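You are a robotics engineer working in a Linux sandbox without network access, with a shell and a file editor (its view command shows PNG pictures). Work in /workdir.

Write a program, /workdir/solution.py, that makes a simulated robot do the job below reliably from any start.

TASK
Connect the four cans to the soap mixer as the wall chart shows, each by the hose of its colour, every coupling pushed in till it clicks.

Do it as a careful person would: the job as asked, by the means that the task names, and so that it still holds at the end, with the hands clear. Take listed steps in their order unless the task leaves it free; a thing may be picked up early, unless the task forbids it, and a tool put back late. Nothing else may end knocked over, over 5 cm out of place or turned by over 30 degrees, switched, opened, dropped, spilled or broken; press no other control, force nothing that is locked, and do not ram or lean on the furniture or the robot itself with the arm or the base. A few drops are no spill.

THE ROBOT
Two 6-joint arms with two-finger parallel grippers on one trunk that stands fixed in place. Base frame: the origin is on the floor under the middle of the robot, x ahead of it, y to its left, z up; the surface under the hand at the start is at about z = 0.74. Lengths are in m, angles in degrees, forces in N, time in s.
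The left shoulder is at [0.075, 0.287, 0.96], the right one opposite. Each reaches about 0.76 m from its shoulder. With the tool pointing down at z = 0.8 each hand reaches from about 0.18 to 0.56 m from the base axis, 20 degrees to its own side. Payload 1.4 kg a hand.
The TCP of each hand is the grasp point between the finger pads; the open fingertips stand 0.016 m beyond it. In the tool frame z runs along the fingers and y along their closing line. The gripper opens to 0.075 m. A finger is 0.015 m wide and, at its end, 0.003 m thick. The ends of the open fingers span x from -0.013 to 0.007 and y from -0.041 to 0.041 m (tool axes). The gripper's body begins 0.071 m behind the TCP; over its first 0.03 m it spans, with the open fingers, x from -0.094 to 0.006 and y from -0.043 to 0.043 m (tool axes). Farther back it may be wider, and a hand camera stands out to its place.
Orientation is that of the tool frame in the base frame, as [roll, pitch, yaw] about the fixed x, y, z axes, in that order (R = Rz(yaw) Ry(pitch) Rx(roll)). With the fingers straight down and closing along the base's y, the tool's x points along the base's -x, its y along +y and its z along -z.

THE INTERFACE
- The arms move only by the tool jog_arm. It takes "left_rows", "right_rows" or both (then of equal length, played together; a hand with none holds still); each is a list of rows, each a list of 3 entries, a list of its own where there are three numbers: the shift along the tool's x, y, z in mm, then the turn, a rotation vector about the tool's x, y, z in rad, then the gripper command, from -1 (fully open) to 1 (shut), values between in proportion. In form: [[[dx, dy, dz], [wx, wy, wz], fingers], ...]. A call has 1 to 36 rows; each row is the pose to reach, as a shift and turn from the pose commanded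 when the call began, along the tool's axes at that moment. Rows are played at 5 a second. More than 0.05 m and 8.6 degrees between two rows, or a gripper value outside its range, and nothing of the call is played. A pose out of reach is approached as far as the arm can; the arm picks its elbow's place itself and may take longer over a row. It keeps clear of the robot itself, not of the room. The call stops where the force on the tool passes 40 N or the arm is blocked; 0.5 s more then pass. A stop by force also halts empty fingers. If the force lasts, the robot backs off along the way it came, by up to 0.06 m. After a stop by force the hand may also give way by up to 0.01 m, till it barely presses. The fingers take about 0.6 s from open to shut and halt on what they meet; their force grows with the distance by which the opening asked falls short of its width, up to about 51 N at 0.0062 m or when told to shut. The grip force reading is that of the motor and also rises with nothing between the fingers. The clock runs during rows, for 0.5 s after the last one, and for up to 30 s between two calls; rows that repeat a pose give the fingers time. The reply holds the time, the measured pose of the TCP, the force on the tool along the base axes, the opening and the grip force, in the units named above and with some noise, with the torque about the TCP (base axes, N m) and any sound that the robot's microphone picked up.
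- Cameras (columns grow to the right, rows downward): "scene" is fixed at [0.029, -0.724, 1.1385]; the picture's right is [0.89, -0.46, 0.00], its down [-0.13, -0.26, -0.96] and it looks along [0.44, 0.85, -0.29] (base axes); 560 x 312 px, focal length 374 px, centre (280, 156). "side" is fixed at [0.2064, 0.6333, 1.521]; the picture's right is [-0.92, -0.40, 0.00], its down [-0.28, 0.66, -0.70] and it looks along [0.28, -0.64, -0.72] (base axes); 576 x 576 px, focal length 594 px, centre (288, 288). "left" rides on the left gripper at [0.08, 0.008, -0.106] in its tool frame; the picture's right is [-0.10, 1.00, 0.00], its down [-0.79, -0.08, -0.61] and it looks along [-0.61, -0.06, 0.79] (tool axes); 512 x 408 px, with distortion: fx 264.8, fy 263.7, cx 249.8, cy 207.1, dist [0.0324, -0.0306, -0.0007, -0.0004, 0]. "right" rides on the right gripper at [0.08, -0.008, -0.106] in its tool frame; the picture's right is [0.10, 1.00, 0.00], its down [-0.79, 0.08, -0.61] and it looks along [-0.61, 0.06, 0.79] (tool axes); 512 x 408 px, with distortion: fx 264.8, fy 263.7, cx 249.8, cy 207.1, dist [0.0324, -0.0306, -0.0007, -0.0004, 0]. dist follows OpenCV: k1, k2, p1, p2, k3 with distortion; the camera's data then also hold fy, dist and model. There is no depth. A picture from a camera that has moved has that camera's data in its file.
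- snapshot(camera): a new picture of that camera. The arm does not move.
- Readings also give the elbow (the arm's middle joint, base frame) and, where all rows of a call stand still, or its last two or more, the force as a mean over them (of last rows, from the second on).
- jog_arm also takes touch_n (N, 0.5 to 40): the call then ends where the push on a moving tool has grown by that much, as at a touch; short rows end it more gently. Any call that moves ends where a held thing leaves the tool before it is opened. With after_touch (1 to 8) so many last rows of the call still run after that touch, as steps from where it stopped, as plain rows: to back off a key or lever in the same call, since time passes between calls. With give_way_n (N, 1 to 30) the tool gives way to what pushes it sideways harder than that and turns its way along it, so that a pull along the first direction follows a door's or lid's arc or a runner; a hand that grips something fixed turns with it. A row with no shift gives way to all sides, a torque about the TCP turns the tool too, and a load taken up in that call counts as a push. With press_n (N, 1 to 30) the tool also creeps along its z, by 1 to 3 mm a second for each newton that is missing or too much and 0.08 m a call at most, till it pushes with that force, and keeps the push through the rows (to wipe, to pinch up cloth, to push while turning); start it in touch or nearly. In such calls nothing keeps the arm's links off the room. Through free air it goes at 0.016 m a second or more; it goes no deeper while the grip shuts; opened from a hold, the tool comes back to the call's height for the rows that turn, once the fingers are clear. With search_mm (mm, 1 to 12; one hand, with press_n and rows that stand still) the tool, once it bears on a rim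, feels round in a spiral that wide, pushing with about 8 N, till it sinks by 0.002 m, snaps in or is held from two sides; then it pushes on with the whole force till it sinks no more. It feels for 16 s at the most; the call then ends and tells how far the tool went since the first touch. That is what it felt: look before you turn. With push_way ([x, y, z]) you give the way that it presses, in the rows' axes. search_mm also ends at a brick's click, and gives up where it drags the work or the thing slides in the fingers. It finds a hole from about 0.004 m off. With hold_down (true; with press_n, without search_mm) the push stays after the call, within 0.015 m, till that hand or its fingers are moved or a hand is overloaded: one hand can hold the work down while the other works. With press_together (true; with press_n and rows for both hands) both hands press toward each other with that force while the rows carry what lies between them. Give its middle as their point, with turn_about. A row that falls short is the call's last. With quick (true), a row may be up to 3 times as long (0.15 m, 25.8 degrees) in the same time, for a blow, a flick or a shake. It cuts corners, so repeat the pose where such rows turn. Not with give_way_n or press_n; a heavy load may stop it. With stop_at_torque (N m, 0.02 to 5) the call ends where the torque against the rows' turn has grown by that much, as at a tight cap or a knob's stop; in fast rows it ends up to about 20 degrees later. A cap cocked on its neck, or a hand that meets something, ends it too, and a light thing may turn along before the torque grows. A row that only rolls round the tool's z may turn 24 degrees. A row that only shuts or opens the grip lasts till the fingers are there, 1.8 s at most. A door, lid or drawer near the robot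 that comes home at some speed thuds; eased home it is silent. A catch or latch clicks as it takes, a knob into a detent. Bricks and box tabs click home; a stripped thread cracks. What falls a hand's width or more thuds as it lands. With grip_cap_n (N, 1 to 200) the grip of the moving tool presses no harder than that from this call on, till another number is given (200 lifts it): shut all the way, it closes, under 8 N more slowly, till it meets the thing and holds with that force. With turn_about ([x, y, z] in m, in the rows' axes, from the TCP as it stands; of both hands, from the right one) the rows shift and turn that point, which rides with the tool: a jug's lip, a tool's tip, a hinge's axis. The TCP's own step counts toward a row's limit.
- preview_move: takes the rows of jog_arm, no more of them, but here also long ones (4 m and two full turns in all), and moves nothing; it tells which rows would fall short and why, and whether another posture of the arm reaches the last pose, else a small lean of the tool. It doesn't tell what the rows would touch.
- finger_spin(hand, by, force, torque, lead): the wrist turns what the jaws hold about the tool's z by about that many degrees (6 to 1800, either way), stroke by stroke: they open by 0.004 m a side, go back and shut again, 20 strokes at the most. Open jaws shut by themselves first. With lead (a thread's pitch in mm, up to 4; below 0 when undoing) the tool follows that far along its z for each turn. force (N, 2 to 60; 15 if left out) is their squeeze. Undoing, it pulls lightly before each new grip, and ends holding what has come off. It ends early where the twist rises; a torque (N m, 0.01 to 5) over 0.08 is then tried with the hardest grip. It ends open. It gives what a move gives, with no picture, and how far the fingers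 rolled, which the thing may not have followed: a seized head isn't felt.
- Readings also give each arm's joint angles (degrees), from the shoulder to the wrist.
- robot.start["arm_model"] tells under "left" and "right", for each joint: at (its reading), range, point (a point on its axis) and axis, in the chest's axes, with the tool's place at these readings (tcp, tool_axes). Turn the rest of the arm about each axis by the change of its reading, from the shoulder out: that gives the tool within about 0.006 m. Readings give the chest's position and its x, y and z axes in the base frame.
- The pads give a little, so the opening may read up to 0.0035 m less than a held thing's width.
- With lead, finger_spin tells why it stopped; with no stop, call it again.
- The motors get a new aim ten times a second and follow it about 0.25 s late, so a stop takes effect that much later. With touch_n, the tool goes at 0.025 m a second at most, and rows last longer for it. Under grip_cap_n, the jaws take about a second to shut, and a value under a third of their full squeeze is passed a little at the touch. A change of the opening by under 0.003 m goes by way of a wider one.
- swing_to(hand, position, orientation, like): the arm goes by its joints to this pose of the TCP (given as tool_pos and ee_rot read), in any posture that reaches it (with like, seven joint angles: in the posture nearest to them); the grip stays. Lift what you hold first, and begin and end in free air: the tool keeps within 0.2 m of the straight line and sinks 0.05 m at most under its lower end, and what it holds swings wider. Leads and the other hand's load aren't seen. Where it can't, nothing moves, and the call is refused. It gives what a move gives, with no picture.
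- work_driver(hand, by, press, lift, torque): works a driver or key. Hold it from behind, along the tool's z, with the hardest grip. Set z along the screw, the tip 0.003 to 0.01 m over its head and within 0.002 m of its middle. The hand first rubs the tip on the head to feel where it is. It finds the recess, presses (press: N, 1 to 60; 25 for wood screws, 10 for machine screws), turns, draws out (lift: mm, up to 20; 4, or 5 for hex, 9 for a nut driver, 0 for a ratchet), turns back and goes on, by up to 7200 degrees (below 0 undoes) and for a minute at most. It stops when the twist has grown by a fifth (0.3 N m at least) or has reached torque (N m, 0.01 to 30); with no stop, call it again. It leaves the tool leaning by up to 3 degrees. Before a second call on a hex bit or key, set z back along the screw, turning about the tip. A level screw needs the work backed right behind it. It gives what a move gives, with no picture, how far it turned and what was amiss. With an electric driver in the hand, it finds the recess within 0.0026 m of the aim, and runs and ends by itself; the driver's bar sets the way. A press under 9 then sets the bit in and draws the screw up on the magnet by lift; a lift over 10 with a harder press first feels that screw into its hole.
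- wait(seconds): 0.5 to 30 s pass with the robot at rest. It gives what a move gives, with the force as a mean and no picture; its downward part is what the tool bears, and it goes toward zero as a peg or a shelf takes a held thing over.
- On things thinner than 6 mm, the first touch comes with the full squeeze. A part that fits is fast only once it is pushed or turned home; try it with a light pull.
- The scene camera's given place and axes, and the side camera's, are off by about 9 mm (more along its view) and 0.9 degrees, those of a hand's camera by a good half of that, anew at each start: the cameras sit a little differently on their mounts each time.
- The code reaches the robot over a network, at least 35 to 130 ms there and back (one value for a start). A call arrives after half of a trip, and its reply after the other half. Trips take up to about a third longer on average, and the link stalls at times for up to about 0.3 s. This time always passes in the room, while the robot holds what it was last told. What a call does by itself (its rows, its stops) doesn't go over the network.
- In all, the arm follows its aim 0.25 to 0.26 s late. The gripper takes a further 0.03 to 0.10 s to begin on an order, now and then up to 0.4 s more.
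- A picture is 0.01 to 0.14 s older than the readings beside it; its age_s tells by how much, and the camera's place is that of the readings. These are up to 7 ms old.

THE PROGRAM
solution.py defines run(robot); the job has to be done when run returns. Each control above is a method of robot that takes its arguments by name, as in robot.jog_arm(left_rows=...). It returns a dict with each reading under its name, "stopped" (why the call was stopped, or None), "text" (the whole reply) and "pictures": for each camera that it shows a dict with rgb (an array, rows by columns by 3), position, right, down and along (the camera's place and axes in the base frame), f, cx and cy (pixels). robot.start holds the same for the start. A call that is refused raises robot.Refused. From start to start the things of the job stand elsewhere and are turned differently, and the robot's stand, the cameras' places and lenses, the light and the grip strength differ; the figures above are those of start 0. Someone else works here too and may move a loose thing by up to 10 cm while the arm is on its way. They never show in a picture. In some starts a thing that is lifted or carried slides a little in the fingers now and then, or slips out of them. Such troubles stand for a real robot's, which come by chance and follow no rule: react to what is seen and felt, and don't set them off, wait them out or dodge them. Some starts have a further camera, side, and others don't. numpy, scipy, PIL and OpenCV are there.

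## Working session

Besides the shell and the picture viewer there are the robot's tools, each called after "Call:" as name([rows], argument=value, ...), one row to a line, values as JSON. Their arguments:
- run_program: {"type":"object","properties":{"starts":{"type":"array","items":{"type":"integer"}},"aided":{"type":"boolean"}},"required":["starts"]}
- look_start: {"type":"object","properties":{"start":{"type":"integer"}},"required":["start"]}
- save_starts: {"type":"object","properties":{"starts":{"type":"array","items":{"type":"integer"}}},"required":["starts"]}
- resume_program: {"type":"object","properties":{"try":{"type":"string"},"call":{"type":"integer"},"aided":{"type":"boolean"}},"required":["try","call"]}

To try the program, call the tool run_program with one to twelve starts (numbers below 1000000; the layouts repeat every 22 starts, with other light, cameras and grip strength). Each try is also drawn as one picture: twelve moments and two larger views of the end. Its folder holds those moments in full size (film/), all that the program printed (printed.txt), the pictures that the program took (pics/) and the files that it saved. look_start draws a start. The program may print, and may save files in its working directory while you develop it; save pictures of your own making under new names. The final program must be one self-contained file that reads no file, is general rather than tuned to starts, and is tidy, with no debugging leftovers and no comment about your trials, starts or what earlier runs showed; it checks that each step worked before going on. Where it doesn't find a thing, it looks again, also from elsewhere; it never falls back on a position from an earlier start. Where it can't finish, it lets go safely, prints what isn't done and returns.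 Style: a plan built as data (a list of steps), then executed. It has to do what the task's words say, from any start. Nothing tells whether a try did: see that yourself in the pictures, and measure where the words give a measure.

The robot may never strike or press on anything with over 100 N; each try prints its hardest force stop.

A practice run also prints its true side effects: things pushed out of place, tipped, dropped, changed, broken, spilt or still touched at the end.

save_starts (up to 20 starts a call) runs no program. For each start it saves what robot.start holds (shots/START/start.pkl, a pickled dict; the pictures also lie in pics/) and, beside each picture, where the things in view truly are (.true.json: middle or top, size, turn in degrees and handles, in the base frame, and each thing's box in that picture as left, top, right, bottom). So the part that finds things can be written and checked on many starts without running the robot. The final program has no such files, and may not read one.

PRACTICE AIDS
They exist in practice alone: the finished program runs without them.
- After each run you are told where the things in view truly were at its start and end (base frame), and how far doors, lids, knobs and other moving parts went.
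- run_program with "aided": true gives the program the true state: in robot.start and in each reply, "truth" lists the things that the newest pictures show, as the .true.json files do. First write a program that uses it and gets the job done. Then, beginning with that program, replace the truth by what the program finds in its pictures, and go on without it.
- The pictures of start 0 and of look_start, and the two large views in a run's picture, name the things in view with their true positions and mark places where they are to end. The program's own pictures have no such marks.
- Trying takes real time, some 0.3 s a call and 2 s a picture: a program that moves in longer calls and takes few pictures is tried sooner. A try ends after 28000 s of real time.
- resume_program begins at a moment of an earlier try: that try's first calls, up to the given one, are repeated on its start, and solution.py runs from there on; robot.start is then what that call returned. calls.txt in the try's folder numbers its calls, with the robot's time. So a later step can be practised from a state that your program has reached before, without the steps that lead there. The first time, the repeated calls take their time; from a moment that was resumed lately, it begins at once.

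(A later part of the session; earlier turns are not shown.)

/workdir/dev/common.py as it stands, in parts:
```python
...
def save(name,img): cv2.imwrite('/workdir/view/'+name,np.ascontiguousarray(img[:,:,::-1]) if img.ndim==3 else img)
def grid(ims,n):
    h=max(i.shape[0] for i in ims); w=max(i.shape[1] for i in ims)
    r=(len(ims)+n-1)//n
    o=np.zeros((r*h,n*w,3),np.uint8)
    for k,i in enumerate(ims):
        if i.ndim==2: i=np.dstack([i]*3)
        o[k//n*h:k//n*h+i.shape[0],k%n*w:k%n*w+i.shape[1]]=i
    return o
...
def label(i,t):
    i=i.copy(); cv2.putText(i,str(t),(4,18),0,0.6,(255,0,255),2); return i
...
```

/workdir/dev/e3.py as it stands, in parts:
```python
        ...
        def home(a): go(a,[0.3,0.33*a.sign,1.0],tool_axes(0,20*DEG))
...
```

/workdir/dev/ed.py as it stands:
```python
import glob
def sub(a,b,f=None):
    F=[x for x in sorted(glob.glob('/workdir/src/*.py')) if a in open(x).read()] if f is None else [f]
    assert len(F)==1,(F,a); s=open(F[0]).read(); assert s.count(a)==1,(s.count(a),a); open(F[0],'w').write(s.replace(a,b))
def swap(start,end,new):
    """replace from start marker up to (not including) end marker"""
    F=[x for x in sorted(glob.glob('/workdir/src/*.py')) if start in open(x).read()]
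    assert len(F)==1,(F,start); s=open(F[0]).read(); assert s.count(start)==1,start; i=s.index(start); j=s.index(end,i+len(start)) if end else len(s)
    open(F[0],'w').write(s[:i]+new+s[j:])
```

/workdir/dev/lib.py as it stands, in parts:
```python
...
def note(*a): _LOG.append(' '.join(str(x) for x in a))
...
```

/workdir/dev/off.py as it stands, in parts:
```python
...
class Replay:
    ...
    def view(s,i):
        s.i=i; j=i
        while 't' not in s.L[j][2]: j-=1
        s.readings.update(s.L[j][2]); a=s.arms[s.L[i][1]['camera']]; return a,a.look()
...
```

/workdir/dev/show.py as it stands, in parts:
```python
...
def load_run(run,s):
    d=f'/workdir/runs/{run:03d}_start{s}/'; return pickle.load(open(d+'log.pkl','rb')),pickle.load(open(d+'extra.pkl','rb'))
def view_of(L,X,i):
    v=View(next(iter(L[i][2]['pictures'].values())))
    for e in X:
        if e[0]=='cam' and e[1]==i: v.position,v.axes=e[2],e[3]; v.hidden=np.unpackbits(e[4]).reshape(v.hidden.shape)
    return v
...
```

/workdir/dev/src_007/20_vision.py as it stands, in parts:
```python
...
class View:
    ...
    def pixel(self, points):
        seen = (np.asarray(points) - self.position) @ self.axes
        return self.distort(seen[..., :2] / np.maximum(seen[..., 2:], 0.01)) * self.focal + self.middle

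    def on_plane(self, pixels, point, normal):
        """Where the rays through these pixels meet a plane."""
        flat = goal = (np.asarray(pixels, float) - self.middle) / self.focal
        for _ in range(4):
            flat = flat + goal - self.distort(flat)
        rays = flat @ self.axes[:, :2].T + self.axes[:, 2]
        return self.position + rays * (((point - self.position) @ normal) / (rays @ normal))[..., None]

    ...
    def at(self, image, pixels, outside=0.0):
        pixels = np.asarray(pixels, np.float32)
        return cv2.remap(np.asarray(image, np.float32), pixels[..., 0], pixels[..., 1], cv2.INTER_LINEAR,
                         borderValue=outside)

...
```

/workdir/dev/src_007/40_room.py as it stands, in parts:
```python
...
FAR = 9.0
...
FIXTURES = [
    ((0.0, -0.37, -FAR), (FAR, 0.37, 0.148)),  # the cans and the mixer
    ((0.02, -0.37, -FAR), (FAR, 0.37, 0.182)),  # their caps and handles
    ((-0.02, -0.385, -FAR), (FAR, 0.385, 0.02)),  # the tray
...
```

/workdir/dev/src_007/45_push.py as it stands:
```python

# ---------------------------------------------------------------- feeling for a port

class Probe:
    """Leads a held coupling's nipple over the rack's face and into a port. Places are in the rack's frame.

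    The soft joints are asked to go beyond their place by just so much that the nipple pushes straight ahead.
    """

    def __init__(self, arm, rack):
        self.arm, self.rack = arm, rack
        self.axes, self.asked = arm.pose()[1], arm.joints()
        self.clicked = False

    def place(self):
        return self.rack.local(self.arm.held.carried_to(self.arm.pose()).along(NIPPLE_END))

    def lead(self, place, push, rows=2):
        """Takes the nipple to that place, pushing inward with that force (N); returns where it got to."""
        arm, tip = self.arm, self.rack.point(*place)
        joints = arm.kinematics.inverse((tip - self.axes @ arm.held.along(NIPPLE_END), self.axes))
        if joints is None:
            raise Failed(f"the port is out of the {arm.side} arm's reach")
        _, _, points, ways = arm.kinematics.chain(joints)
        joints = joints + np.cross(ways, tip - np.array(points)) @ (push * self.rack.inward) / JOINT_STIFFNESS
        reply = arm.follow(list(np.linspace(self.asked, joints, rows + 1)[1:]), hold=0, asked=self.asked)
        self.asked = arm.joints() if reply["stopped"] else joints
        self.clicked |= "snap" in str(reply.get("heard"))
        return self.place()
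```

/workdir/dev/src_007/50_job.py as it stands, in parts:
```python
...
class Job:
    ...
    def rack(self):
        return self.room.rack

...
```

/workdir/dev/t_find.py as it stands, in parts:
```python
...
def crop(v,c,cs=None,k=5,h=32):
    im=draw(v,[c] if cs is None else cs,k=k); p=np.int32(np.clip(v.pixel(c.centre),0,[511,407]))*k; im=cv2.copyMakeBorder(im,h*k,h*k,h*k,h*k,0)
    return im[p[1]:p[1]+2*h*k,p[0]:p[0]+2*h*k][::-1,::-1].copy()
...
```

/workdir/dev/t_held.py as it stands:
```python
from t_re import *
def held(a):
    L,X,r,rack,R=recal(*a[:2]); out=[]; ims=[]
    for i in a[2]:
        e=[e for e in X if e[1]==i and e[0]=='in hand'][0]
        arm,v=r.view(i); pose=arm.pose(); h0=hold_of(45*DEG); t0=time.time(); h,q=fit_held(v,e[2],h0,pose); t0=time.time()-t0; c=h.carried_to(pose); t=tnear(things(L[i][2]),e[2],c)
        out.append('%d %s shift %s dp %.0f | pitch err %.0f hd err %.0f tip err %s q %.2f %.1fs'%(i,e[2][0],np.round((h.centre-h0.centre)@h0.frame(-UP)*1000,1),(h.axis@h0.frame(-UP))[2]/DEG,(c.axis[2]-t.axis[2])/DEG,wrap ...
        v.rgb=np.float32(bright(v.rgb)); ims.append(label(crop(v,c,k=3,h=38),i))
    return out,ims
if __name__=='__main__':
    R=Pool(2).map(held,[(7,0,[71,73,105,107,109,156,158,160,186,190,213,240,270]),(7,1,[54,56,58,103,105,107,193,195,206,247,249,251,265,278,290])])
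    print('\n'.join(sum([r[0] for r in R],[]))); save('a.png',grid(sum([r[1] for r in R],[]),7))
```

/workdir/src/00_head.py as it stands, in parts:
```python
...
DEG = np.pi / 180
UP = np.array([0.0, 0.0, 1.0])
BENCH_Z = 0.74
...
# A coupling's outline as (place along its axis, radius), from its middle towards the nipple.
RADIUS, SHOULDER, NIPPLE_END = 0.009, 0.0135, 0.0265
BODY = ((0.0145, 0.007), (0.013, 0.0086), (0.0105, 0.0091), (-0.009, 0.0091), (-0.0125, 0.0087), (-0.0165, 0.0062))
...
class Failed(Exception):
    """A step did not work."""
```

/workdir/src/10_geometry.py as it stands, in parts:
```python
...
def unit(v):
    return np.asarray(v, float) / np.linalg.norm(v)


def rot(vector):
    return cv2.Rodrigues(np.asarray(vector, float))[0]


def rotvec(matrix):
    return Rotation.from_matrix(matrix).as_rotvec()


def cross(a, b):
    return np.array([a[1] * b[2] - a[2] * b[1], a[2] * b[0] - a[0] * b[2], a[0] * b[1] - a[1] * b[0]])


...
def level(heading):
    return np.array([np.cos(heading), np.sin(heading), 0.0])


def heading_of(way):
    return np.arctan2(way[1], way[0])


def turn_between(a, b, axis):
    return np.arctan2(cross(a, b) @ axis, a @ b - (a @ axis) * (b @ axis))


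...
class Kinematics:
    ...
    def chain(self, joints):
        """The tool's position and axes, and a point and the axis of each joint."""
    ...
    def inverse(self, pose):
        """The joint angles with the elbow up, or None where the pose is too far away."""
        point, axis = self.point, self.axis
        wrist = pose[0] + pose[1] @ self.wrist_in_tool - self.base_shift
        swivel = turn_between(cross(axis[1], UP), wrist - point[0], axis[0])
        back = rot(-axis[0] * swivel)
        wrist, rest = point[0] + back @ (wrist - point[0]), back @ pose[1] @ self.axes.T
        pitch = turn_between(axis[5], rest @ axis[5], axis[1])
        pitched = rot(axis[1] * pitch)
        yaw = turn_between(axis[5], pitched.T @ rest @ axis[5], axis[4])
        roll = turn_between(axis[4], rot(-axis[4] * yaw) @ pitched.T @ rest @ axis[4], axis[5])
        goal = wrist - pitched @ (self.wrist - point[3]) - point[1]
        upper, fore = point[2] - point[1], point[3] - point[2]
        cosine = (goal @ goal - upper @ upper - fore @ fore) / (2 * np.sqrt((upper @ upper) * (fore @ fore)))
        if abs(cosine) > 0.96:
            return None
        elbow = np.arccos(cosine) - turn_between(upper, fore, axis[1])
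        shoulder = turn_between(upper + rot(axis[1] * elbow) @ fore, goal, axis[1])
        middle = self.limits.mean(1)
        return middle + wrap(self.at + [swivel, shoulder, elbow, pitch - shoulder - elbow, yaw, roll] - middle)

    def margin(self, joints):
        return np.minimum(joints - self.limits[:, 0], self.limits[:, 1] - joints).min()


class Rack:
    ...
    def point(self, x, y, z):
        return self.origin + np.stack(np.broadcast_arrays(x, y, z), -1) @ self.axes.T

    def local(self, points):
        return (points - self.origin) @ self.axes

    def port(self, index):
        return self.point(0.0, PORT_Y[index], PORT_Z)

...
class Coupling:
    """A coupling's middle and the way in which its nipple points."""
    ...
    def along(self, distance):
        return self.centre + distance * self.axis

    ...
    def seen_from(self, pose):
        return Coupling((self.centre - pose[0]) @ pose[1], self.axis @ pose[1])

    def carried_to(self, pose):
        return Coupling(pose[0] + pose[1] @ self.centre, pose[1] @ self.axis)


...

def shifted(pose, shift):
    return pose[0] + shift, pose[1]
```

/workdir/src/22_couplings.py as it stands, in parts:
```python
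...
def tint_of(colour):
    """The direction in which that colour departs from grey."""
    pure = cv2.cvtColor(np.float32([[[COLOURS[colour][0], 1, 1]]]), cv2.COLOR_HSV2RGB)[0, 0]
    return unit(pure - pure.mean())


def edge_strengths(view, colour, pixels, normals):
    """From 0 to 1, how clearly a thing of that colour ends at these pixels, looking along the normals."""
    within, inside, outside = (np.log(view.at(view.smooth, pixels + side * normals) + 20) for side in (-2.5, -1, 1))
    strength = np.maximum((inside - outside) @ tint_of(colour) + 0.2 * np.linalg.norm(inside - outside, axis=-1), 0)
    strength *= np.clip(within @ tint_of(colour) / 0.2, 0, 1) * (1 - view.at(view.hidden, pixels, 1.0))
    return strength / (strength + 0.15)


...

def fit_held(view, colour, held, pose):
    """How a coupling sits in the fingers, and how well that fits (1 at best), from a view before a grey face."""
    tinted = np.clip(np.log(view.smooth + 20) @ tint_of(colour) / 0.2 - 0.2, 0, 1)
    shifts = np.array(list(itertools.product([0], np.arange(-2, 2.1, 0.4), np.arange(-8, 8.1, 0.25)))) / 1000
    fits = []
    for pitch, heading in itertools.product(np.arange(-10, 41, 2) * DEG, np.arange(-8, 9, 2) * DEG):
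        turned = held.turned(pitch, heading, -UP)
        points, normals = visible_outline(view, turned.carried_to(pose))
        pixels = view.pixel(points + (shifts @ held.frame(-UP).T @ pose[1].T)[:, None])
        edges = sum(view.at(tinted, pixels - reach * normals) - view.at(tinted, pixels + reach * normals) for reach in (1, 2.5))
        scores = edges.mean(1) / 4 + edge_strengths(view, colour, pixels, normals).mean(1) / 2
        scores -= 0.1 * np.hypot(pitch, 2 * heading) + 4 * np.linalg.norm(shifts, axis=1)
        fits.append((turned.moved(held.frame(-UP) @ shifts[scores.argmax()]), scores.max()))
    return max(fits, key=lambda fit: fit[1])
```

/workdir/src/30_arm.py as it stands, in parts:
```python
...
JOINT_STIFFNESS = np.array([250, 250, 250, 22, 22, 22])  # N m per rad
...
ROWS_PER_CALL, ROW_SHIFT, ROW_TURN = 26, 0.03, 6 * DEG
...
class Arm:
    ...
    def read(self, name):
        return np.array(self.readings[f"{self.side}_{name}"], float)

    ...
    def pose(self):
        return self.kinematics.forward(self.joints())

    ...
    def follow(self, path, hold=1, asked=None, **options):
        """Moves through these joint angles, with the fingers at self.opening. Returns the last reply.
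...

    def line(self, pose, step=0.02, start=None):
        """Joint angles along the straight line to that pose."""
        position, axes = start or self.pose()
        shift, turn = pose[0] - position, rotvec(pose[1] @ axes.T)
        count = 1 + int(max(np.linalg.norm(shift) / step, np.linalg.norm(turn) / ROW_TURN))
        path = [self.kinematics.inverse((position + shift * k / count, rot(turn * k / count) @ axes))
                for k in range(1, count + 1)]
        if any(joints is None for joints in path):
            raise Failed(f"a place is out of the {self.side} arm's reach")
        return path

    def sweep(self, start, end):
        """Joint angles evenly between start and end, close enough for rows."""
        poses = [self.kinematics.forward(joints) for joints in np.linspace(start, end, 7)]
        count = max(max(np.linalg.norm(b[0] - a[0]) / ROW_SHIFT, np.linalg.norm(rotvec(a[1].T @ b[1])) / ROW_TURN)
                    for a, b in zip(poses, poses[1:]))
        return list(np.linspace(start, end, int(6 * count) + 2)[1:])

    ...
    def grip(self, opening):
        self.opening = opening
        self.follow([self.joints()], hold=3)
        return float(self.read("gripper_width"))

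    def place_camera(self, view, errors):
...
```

View /workdir/view/a.png

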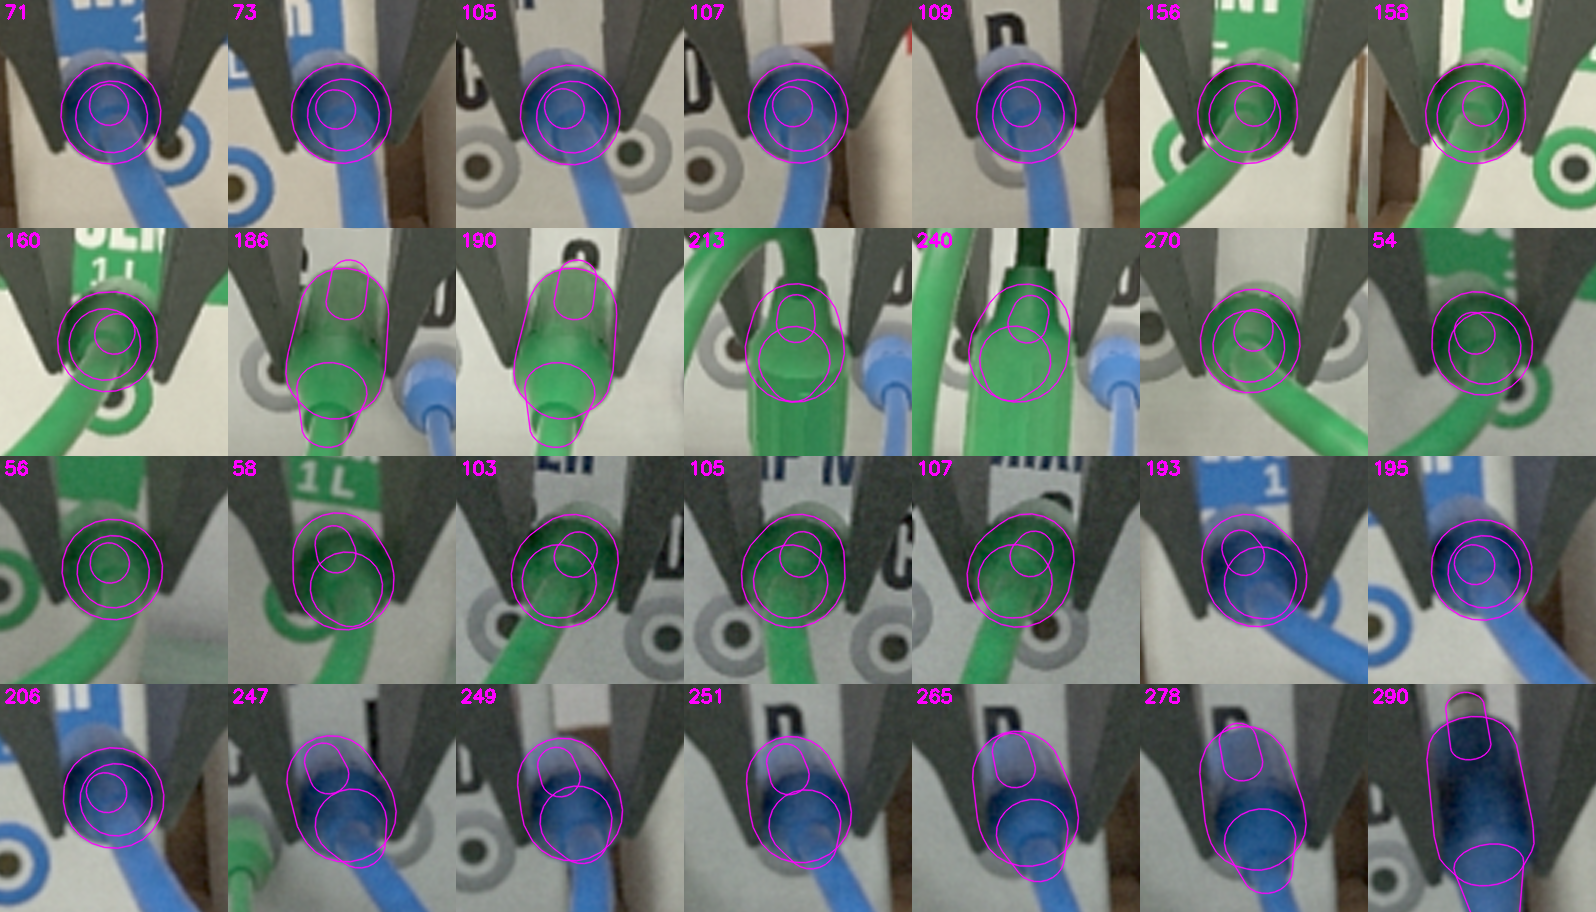

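```bash
cd /workdir/dev && cat > t_tint.py <<'E'
from show import *
ims=[]
for s,ids in ((0,[73,105,109,156,160,186,270]),(1,[58,103,107,195,249,265,56])):
    L,X=load_run(7,s)
    for i in ids:
        e=[e for e in X if e[1]==i and e[0]=='in hand'][0]; v=view_of(L,X,i); c=Coupling(e[3],e[4])
        t=np.log(v.smooth+20)@tint_of(e[2]); a=crop(v,c,[],k=3,h=36)
        v.rgb=np.dstack([np.clip((t+.05)/.3,0,1)*255]*3); ims.append(np.vstack([label(a,i),crop(v,c,[],k=3,h=36)]))
save('a.png',grid(ims,7))
E
python3 t_tint.py
```

```text
(no output)
```

View /workdir/view/a.png

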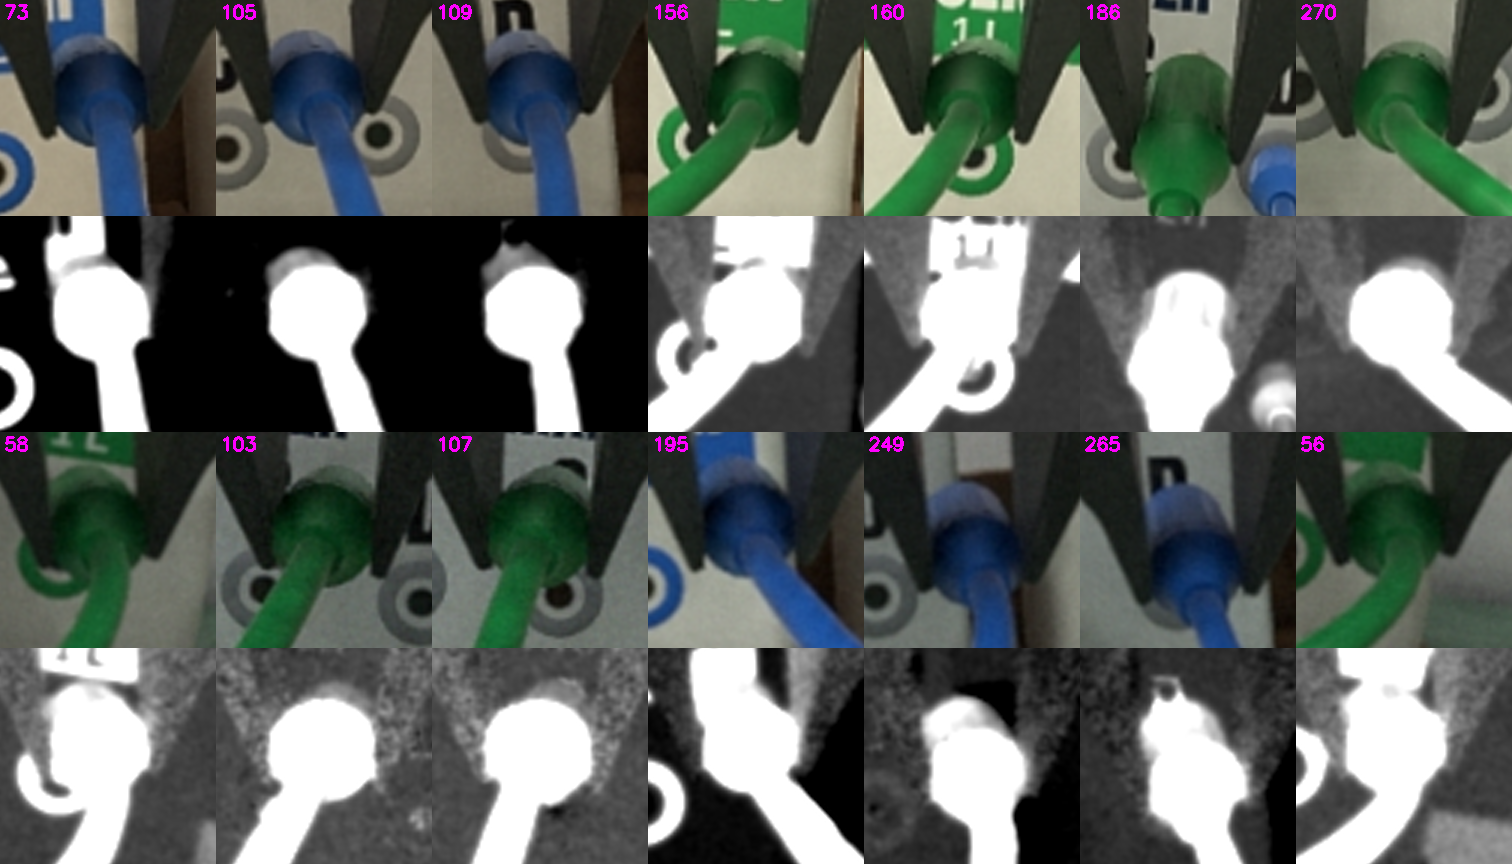

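```bash
cd /workdir/dev && python3 - <<'E'
from ed import *
swap("def fit_held(",None,'''def fit_held(view, colour, held, pose):
    """How a coupling sits in the fingers, seen from behind before a plain face, or None where it is far askew.

    Its rear shows as a dark disc, and its front as a pale crescent over that, which tells the pitch.
    """
    frame = pose[1] @ held.frame(-UP)

    def rim(centre, radius, half_angle):
        angles = np.linspace(-half_angle, half_angle, 40) * DEG
        pixels = view.pixel(centre + radius * np.dstack([np.sin(angles), np.cos(angles)]) @ frame[:, 1:].T)
        spokes = pixels - view.pixel(centre)
        return pixels, spokes / np.linalg.norm(spokes, axis=2, keepdims=True)

    def disc_score(centre):
        return edge_strengths(view, colour, *rim(centre, RADIUS, 180)).mean()

    def front_contrast(axis):
        pixels, normals = rim(rear + (0.013 - REAR) * axis, 0.0086, 40)
        return np.linalg.norm((view.at(view.rgb, pixels + normals / 2) - view.at(view.rgb, pixels - normals / 2)).mean(1))

    shifts = np.array(list(itertools.product([0], np.arange(-1.2, 1.3, 0.4), np.arange(-8, 8.1, 0.2)))) / 1000
    rear = max(held.carried_to(pose).along(REAR) + shifts @ frame.T, key=disc_score)
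    sight = unit(rear - view.position) @ frame
    axes = [frame @ [np.cos(pitch), 0, np.sin(pitch)] for pitch in np.arctan2(sight[2], sight[0]) + np.arange(5, 42, 0.5) * DEG]
    contrasts = [front_contrast(axis) for axis in axes]
    peaks = [k for k in range(1, len(axes) - 1) if contrasts[k] > max(contrasts[k - 1], contrasts[k + 1], 5)]
    note("      disc %.2f" % disc_score(rear), [(5 + k / 2, round(contrasts[k])) for k in peaks])  # dev
    if disc_score(rear) < 0.4:
        return None
    axis = axes[max(peaks, key=contrasts.__getitem__)] if peaks else frame[:, 0]
    return Coupling(rear - REAR * axis, axis).seen_from(pose)
''')
sub("RADIUS, SHOULDER, NIPPLE_END = 0.009, 0.0135, 0.0265","RADIUS, REAR, SHOULDER, NIPPLE_END = 0.009, -0.009, 0.0135, 0.0265")
E
sed -i 's/h,q=fit_held(v,e\[2\],h0,pose);/N=[]; fit_held.__globals__["note"]=lambda *a:N.append(a); h=fit_held(v,e[2],h0,pose) or h0; q=N;/; s/q %.2f %.1fs/%s %.1fs/' t_held.py; python3 t_held.py | sed 's/  */ /g'
```

```text
71 b shift [-1. -0.4 2.2] dp 26 | pitch err 25 hd err -1 tip err [-8. 3. 14.] [(' disc 0.45', [(5.5, 27), (14.5, 25), (39.0, 53)])] 0.2s
73 b shift [-0. -1.2 -1.9] dp -1 | pitch err -1 hd err -0 tip err [-4. 4. -1.] [(' disc 0.44', [(11.5, 22), (15.0, 12), (27.0, 17), (33.5, 8), (38.5, 7)])] 0.2s
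105 b shift [-0. -1.2 -4.2] dp 4 | pitch err 3 hd err -0 tip err [-6. 2. 3.] [(' disc 0.48', [(8.5, 20), (17.0, 23)])] 0.2s
107 b shift [-0.1 -1.2 -6.3] dp -8 | pitch err -9 hd err -0 tip err [-5. 4. -5.] [(' disc 0.50', [(5.5, 33), (9.0, 24), (15.5, 17), (19.0, 23)])] 0.2s
109 b shift [-0.7 -1.2 -1.1] dp 22 | pitch err 21 hd err -1 tip err [-7. 4. 14.] [(' disc 0.47', [(8.0, 22), (13.0, 14), (16.5, 32), (22.0, 6), (23.0, 6), (27.5, 15), (36.0, 40)])] 0.2s
156 g shift [-0.8 1.2 2.4] dp 23 | pitch err 23 hd err 0 tip err [-7. 6. 15.] [(' disc 0.48', [(5.5, 42), (14.0, 23), (35.5, 51)])] 0.2s
158 g shift [-1. 1.2 2.9] dp 26 | pitch err 26 hd err 1 tip err [-8. 6. 16.] [(' disc 0.47', [(14.0, 17), (21.0, 9), (24.5, 7), (27.0, 9), (32.5, 9), (39.0, 34)])] 0.2s
160 g shift [-0.4 0.8 1.5] dp 17 | pitch err 18 hd err 1 tip err [-5. 7. 11.] [(' disc 0.43', [(5.5, 39), (11.0, 20), (14.5, 25), (22.0, 9), (25.5, 39), (29.5, 54), (34.0, 42), (38.5, 22)])] 0.2s
186 g shift [-0.7 0.8 -4.5] dp 22 | pitch err 1 hd err 5 tip err [-4. 8. -1.] [(' disc 0.44', [(37.5, 81)])] 0.2s
190 g shift [-0.7 0.8 -4.4] dp 21 | pitch err 1 hd err 4 tip err [-3. 8. -1.] [(' disc 0.47', [(36.5, 90), (40.0, 48)])] 0.2s
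213 g shift [0. 0. 0.] dp 0 | pitch err 53 hd err -11 tip err [19. 4. 43.] [(' disc 0.31', [(13.0, 11), (20.0, 25), (26.0, 12), (29.5, 11), (35.5, 9), (40.0, 6)])] 0.2s
240 g shift [0. 0. 0.] dp 0 | pitch err 58 hd err -12 tip err [35. 5. 46.] [(' disc 0.29', [(23.0, 17), (27.0, 53), (33.0, 15), (39.0, 11), (40.5, 11)])] 0.2s
270 g shift [-0. 0.8 -1.2] dp 1 | pitch err 1 hd err 2 tip err [-2. 8. -1.] [(' disc 0.46', [(6.5, 28), (13.5, 38)])] 0.2s
54 g shift [-1. -1.2 1.2] dp 27 | pitch err 24 hd err 9 tip err [-8. 3. 16.] [(' disc 0.41', [(8.5, 12), (17.5, 18), (41.0, 23)])] 0.2s
56 g shift [-0.1 -1.2 -4.4] dp -8 | pitch err -9 hd err -1 tip err [-4. -3. -4.] [(' disc 0.40', [(5.5, 18), (9.0, 12), (17.0, 12)])] 0.2s
58 g shift [0. 0. 0.] dp 0 | pitch err -1 hd err 1 tip err [-2. 1. 5.] [(' disc 0.36', [(8.0, 11), (15.0, 18), (19.5, 20), (24.0, 13), (27.5, 14)])] 0.2s
103 g shift [-0.5 1.2 1.7] dp 20 | pitch err 18 hd err -1 tip err [-1. 3. 11.] [(' disc 0.46', [(6.0, 23), (11.5, 11), (15.5, 21), (31.0, 32), (36.0, 6)])] 0.2s
105 g shift [-0. 1.2 -0.7] dp 4 | pitch err 3 hd err -1 tip err [2. 2. 1.] [(' disc 0.45', [(6.0, 21), (11.0, 13), (15.5, 32), (29.0, 14), (41.0, 26)])] 0.2s
107 g shift [-0.6 1.2 1.9] dp 21 | pitch err 20 hd err -1 tip err [ 0. 1. 11.] [(' disc 0.44', [(6.5, 21), (14.0, 21), (17.0, 21), (22.0, 19), (32.5, 30), (35.5, 24)])] 0.2s
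193 b shift [-0.1 -1.2 -0.5] dp 7 | pitch err 3 hd err -1 tip err [-3. -0. -0.] [(' disc 0.46', [(15.0, 18), (19.5, 19), (27.0, 6), (40.0, 7)])] 0.2s
195 b shift [-0.8 -1.2 2. ] dp 23 | pitch err 19 hd err -0 tip err [-7. 1. 10.] [(' disc 0.44', [(15.0, 16), (19.0, 7), (36.5, 17)])] 0.2s
206 b shift [-0.4 -1.2 1.1] dp 17 | pitch err 14 hd err 0 tip err [-5. -0. 6.] [(' disc 0.44', [(14.5, 12), (30.0, 23)])] 0.2s
247 b shift [0. 0. 0.] dp 0 | pitch err -5 hd err -9 tip err [-6. -4. -0.] [(' disc 0.38', [(6.0, 12), (10.5, 11), (22.0, 23)])] 0.2s
249 b shift [0. 0. 0.] dp 0 | pitch err -6 hd err -10 tip err [-6. -5. -0.] [(' disc 0.37', [(8.5, 15), (22.0, 23), (28.0, 28)])] 0.2s
251 b shift [0. 0. 0.] dp 0 | pitch err -6 hd err -11 tip err [-5. -4. -0.] [(' disc 0.37', [(7.0, 14), (12.0, 7), (23.0, 18), (29.5, 12), (34.5, 6)])] 0.2s
265 b shift [0. 0. 0.] dp 0 | pitch err -12 hd err -17 tip err [-4. -6. -4.] [(' disc 0.39', [(10.5, 9), (23.5, 6), (28.0, 13), (32.5, 10)])] 0.2s
278 b shift [0. 0. 0.] dp 0 | pitch err -18 hd err -25 tip err [ -1. -10. -9.] [(' disc 0.38', [(7.5, 6), (11.5, 6), (38.5, 12)])] 0.2s
290 b shift [0. 0. 0.] dp 0 | pitch err -46 hd err -50 tip err [ 17. -11. -27.] [(' disc 0.33', [])] 0.2s
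```

View /workdir/view/a.png

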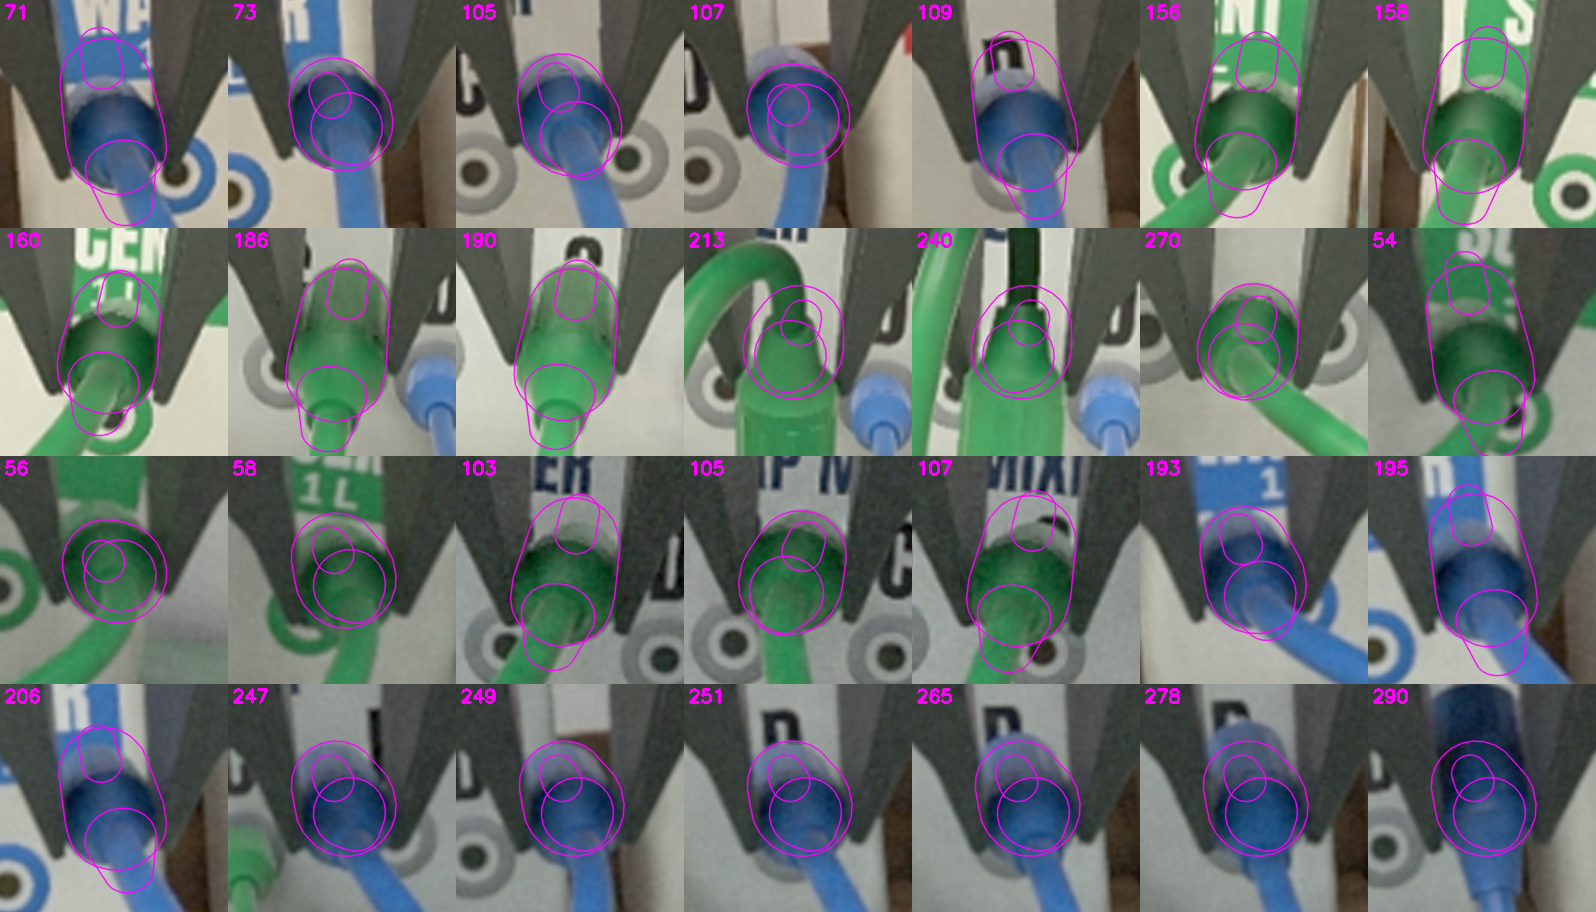

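```bash
cd /workdir/dev && python3 - <<'E'
from ed import *
# kinematics: elbow slack as part of the margin
sub("        if abs(cosine) > 0.96:\n","        if abs(cosine) > 0.998:\n")
sub("""        return np.minimum(joints - self.limits[:, 0], self.limits[:, 1] - joints).min()
""",'''        """How far the joints are from their limits, and the elbow from being nearly stretched."""
        bend = turn_between(self.point[2] - self.point[1], self.point[3] - self.point[2], self.axis[1])
        return min(*(joints - self.limits[:, 0]), *(self.limits[:, 1] - joints), bend + joints[2] - self.at[2] - 18 * DEG)
''')
sub("""    ((0.0, -0.37, -FAR), (FAR, 0.37, 0.148)),  # the cans and the mixer
""","""    ((0.0, -0.37, -FAR), (FAR, 0.37, 0.133)),  # the mixer
    ((0.0, 0.125, -FAR), (FAR, 0.37, 0.141)),  # the cans to its left
    ((0.0, -0.37, -FAR), (FAR, -0.125, 0.141)),  # the cans to its right
""")
sub("edge_strengths(view, colour, *rim(centre, RADIUS, 180))","edge_strengths(view, colour, *rim(centre, 0.0086, 180))")
sub("contrasts[k + 1], 5)]","contrasts[k + 1], 8)]")
sub("    if disc_score(rear) < 0.4:","    if disc_score(rear) < 0.34:")
sub("axes[max(peaks, key=contrasts.__getitem__)] if peaks","axes[peaks[-1]] if peaks")
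sub("""def shifted(pose, shift):""",'''def pose_with_tip(held, axes, tip):
    """The tool's pose with these axes that brings the end of a held coupling's nipple to tip."""
    return tip - axes @ held.along(NIPPLE_END), axes


def shifted(pose, shift):''')
open('/workdir/src/22_couplings.py','a').write('''

def follow_hose(view, colour, coupling):
    """Pieces of the hose behind a coupling, each as a coupling that would lie in its place."""
    rows, columns = np.nonzero(view.masks[colour])
    points = view.on_plane(np.column_stack([columns, rows]), (BENCH_Z + RADIUS) * UP, UP)
    piece, pieces = Coupling(coupling.along(-0.03), level(heading_of(coupling.axis))), []
    for _ in range(14):
        near = points[np.linalg.norm((points - piece.along(-0.015))[:, :2], axis=1) < 0.011]
        if len(near) < 8:
            piece = Coupling(piece.along(-0.015), piece.axis)
        else:
            piece = Coupling(near.mean(0), level(heading_of(piece.along(0.01) - near.mean(0))))
            pieces.append(piece)
    return pieces
''')
open('/workdir/src/45_push.py','w').write('''
# ---------------------------------------------------------------- feeling for a port

SWEEP = 0.012
SWEEP_HEIGHTS = np.r_[np.arange(3.2, -7, -0.8), np.arange(9, 0, -0.8)] / 1000
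# Each push (N) with how much deeper it aims.
PUSHES = ((5, 0.003), (10, 0.003), (14, 0.003), (17, 0.002), (20, 0.002), (23, 0.001), (26, 0.001))


class Probe:
    """Leads a held coupling's nipple over the rack's face and into a port. Places are in the rack's frame.

    The soft joints are asked to go beyond their place by just so much that the nipple pushes straight ahead.
    """

    def __init__(self, arm, rack):
        self.arm, self.rack = arm, rack
        self.axes, self.asked = arm.pose()[1], arm.joints()
        self.clicked = False

    def place(self):
        return self.rack.local(self.arm.held.carried_to(self.arm.pose()).along(NIPPLE_END))

    def lead(self, place, push, rows=2):
        """Takes the nipple to that place, pushing inward with that force (N); returns where it got to."""
        arm, tip = self.arm, self.rack.point(*place)
        joints = arm.joints_for(pose_with_tip(arm.held, self.axes, tip))
        _, _, points, ways = arm.kinematics.chain(joints)
        joints = joints + np.cross(ways, tip - np.array(points)) @ (push * self.rack.inward) / JOINT_STIFFNESS
        rows = max(rows, len(arm.sweep(self.asked, joints)))
        reply = arm.follow(list(np.linspace(self.asked, joints, rows + 1)[1:]), hold=0, asked=self.asked)
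        self.asked = arm.joints() if reply["stopped"] else joints
        self.clicked |= "snap" in str(reply.get("heard"))
        probed(self, place, push)  # dev
        arm.check_grip()
        return self.place()

    def touch(self):
        """Goes inward till the nipple bears on something."""
        aim = self.place()
        for _ in range(6):
            place = self.lead(aim, 6, 3)
            if place[0] - aim[0] < 0.0015:
                return place
            aim[0] = place[0]
        raise Failed("the nipple did not meet the port")

    def plug(self, mouth):
        """Sweeps to and fro over the port, ever lower, till the nipple catches in it, and pushes it home."""
        face, last, catches = self.touch()[0], None, 0
        for number, height in enumerate(SWEEP_HEIGHTS):
            place = self.lead((face, mouth[1] + SWEEP * (-1) ** number, mouth[2] + height), 3, 6)
            if last is not None and abs(place[1] - last[1]) < 0.75 * SWEEP:
                if self.push_home((place + last) / 2):
                    return
                place, catches = None, catches + 1
                if catches == 3:
                    break
            last = place
        self.lead(self.place() - [0.012, 0, 0], -2, 5)
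        raise Failed("the coupling did not click")

    def push_home(self, hole):
        """Pushes ever harder till the coupling clicks; tells whether it then holds against a light pull."""
        depth = hole[0]
        for push, deeper in PUSHES:
            depth = self.lead((depth + deeper, *hole[1:]), push)[0]
            if self.clicked or push > 12 and depth - hole[0] < 0.0025:
                break
        depth = self.lead((depth - 0.002, *hole[1:]), 0, 4)[0]
        if self.clicked:
            pulled = self.lead((depth, *hole[1:]), -5)[0]
            self.clicked = depth - pulled < 0.004
            self.lead(self.place(), 0)
        return self.clicked
''')
swap("    def line(self, pose","    def sweep",'''    def joints_for(self, pose):
        joints = self.kinematics.inverse(pose)
        if joints is None:
            raise Failed(f"a place is out of the {self.side} arm's reach")
        return joints

    def line(self, pose, step):
        """Joint angles along the straight line to that pose."""
        position, axes = self.pose()
        shift, turn = pose[0] - position, rotvec(pose[1] @ axes.T)
        count = 1 + int(max(np.linalg.norm(shift) / step, np.linalg.norm(turn) / ROW_TURN))
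        return [self.joints_for((position + shift * share, rot(turn * share) @ axes))
                for share in np.arange(1, count + 1) / count]

''')
sub("""        return float(self.read("gripper_width"))
""",'''
    def check_grip(self):
        if self.read("gripper_width") < 0.012:
            raise Failed(f"the coupling is not between the {self.side} fingers")
''')
E
sed -n '/def find_port/,/return view.pixel/p' ../src/20_vision.py | head -5
```

```text
def find_port(view, rack, index, reach, colour=None):
    """The pixel of a free port's middle within reach of where it is expected, or None."""
    step, half, port = 0.0007, 22, rack.port(index)
    span = np.arange(-half - int(reach / step), half + int(reach / step) + 1) * step
    points = rack.point(0.0, PORT_Y[index] + span[None, :], PORT_Z + span[:, None])
```

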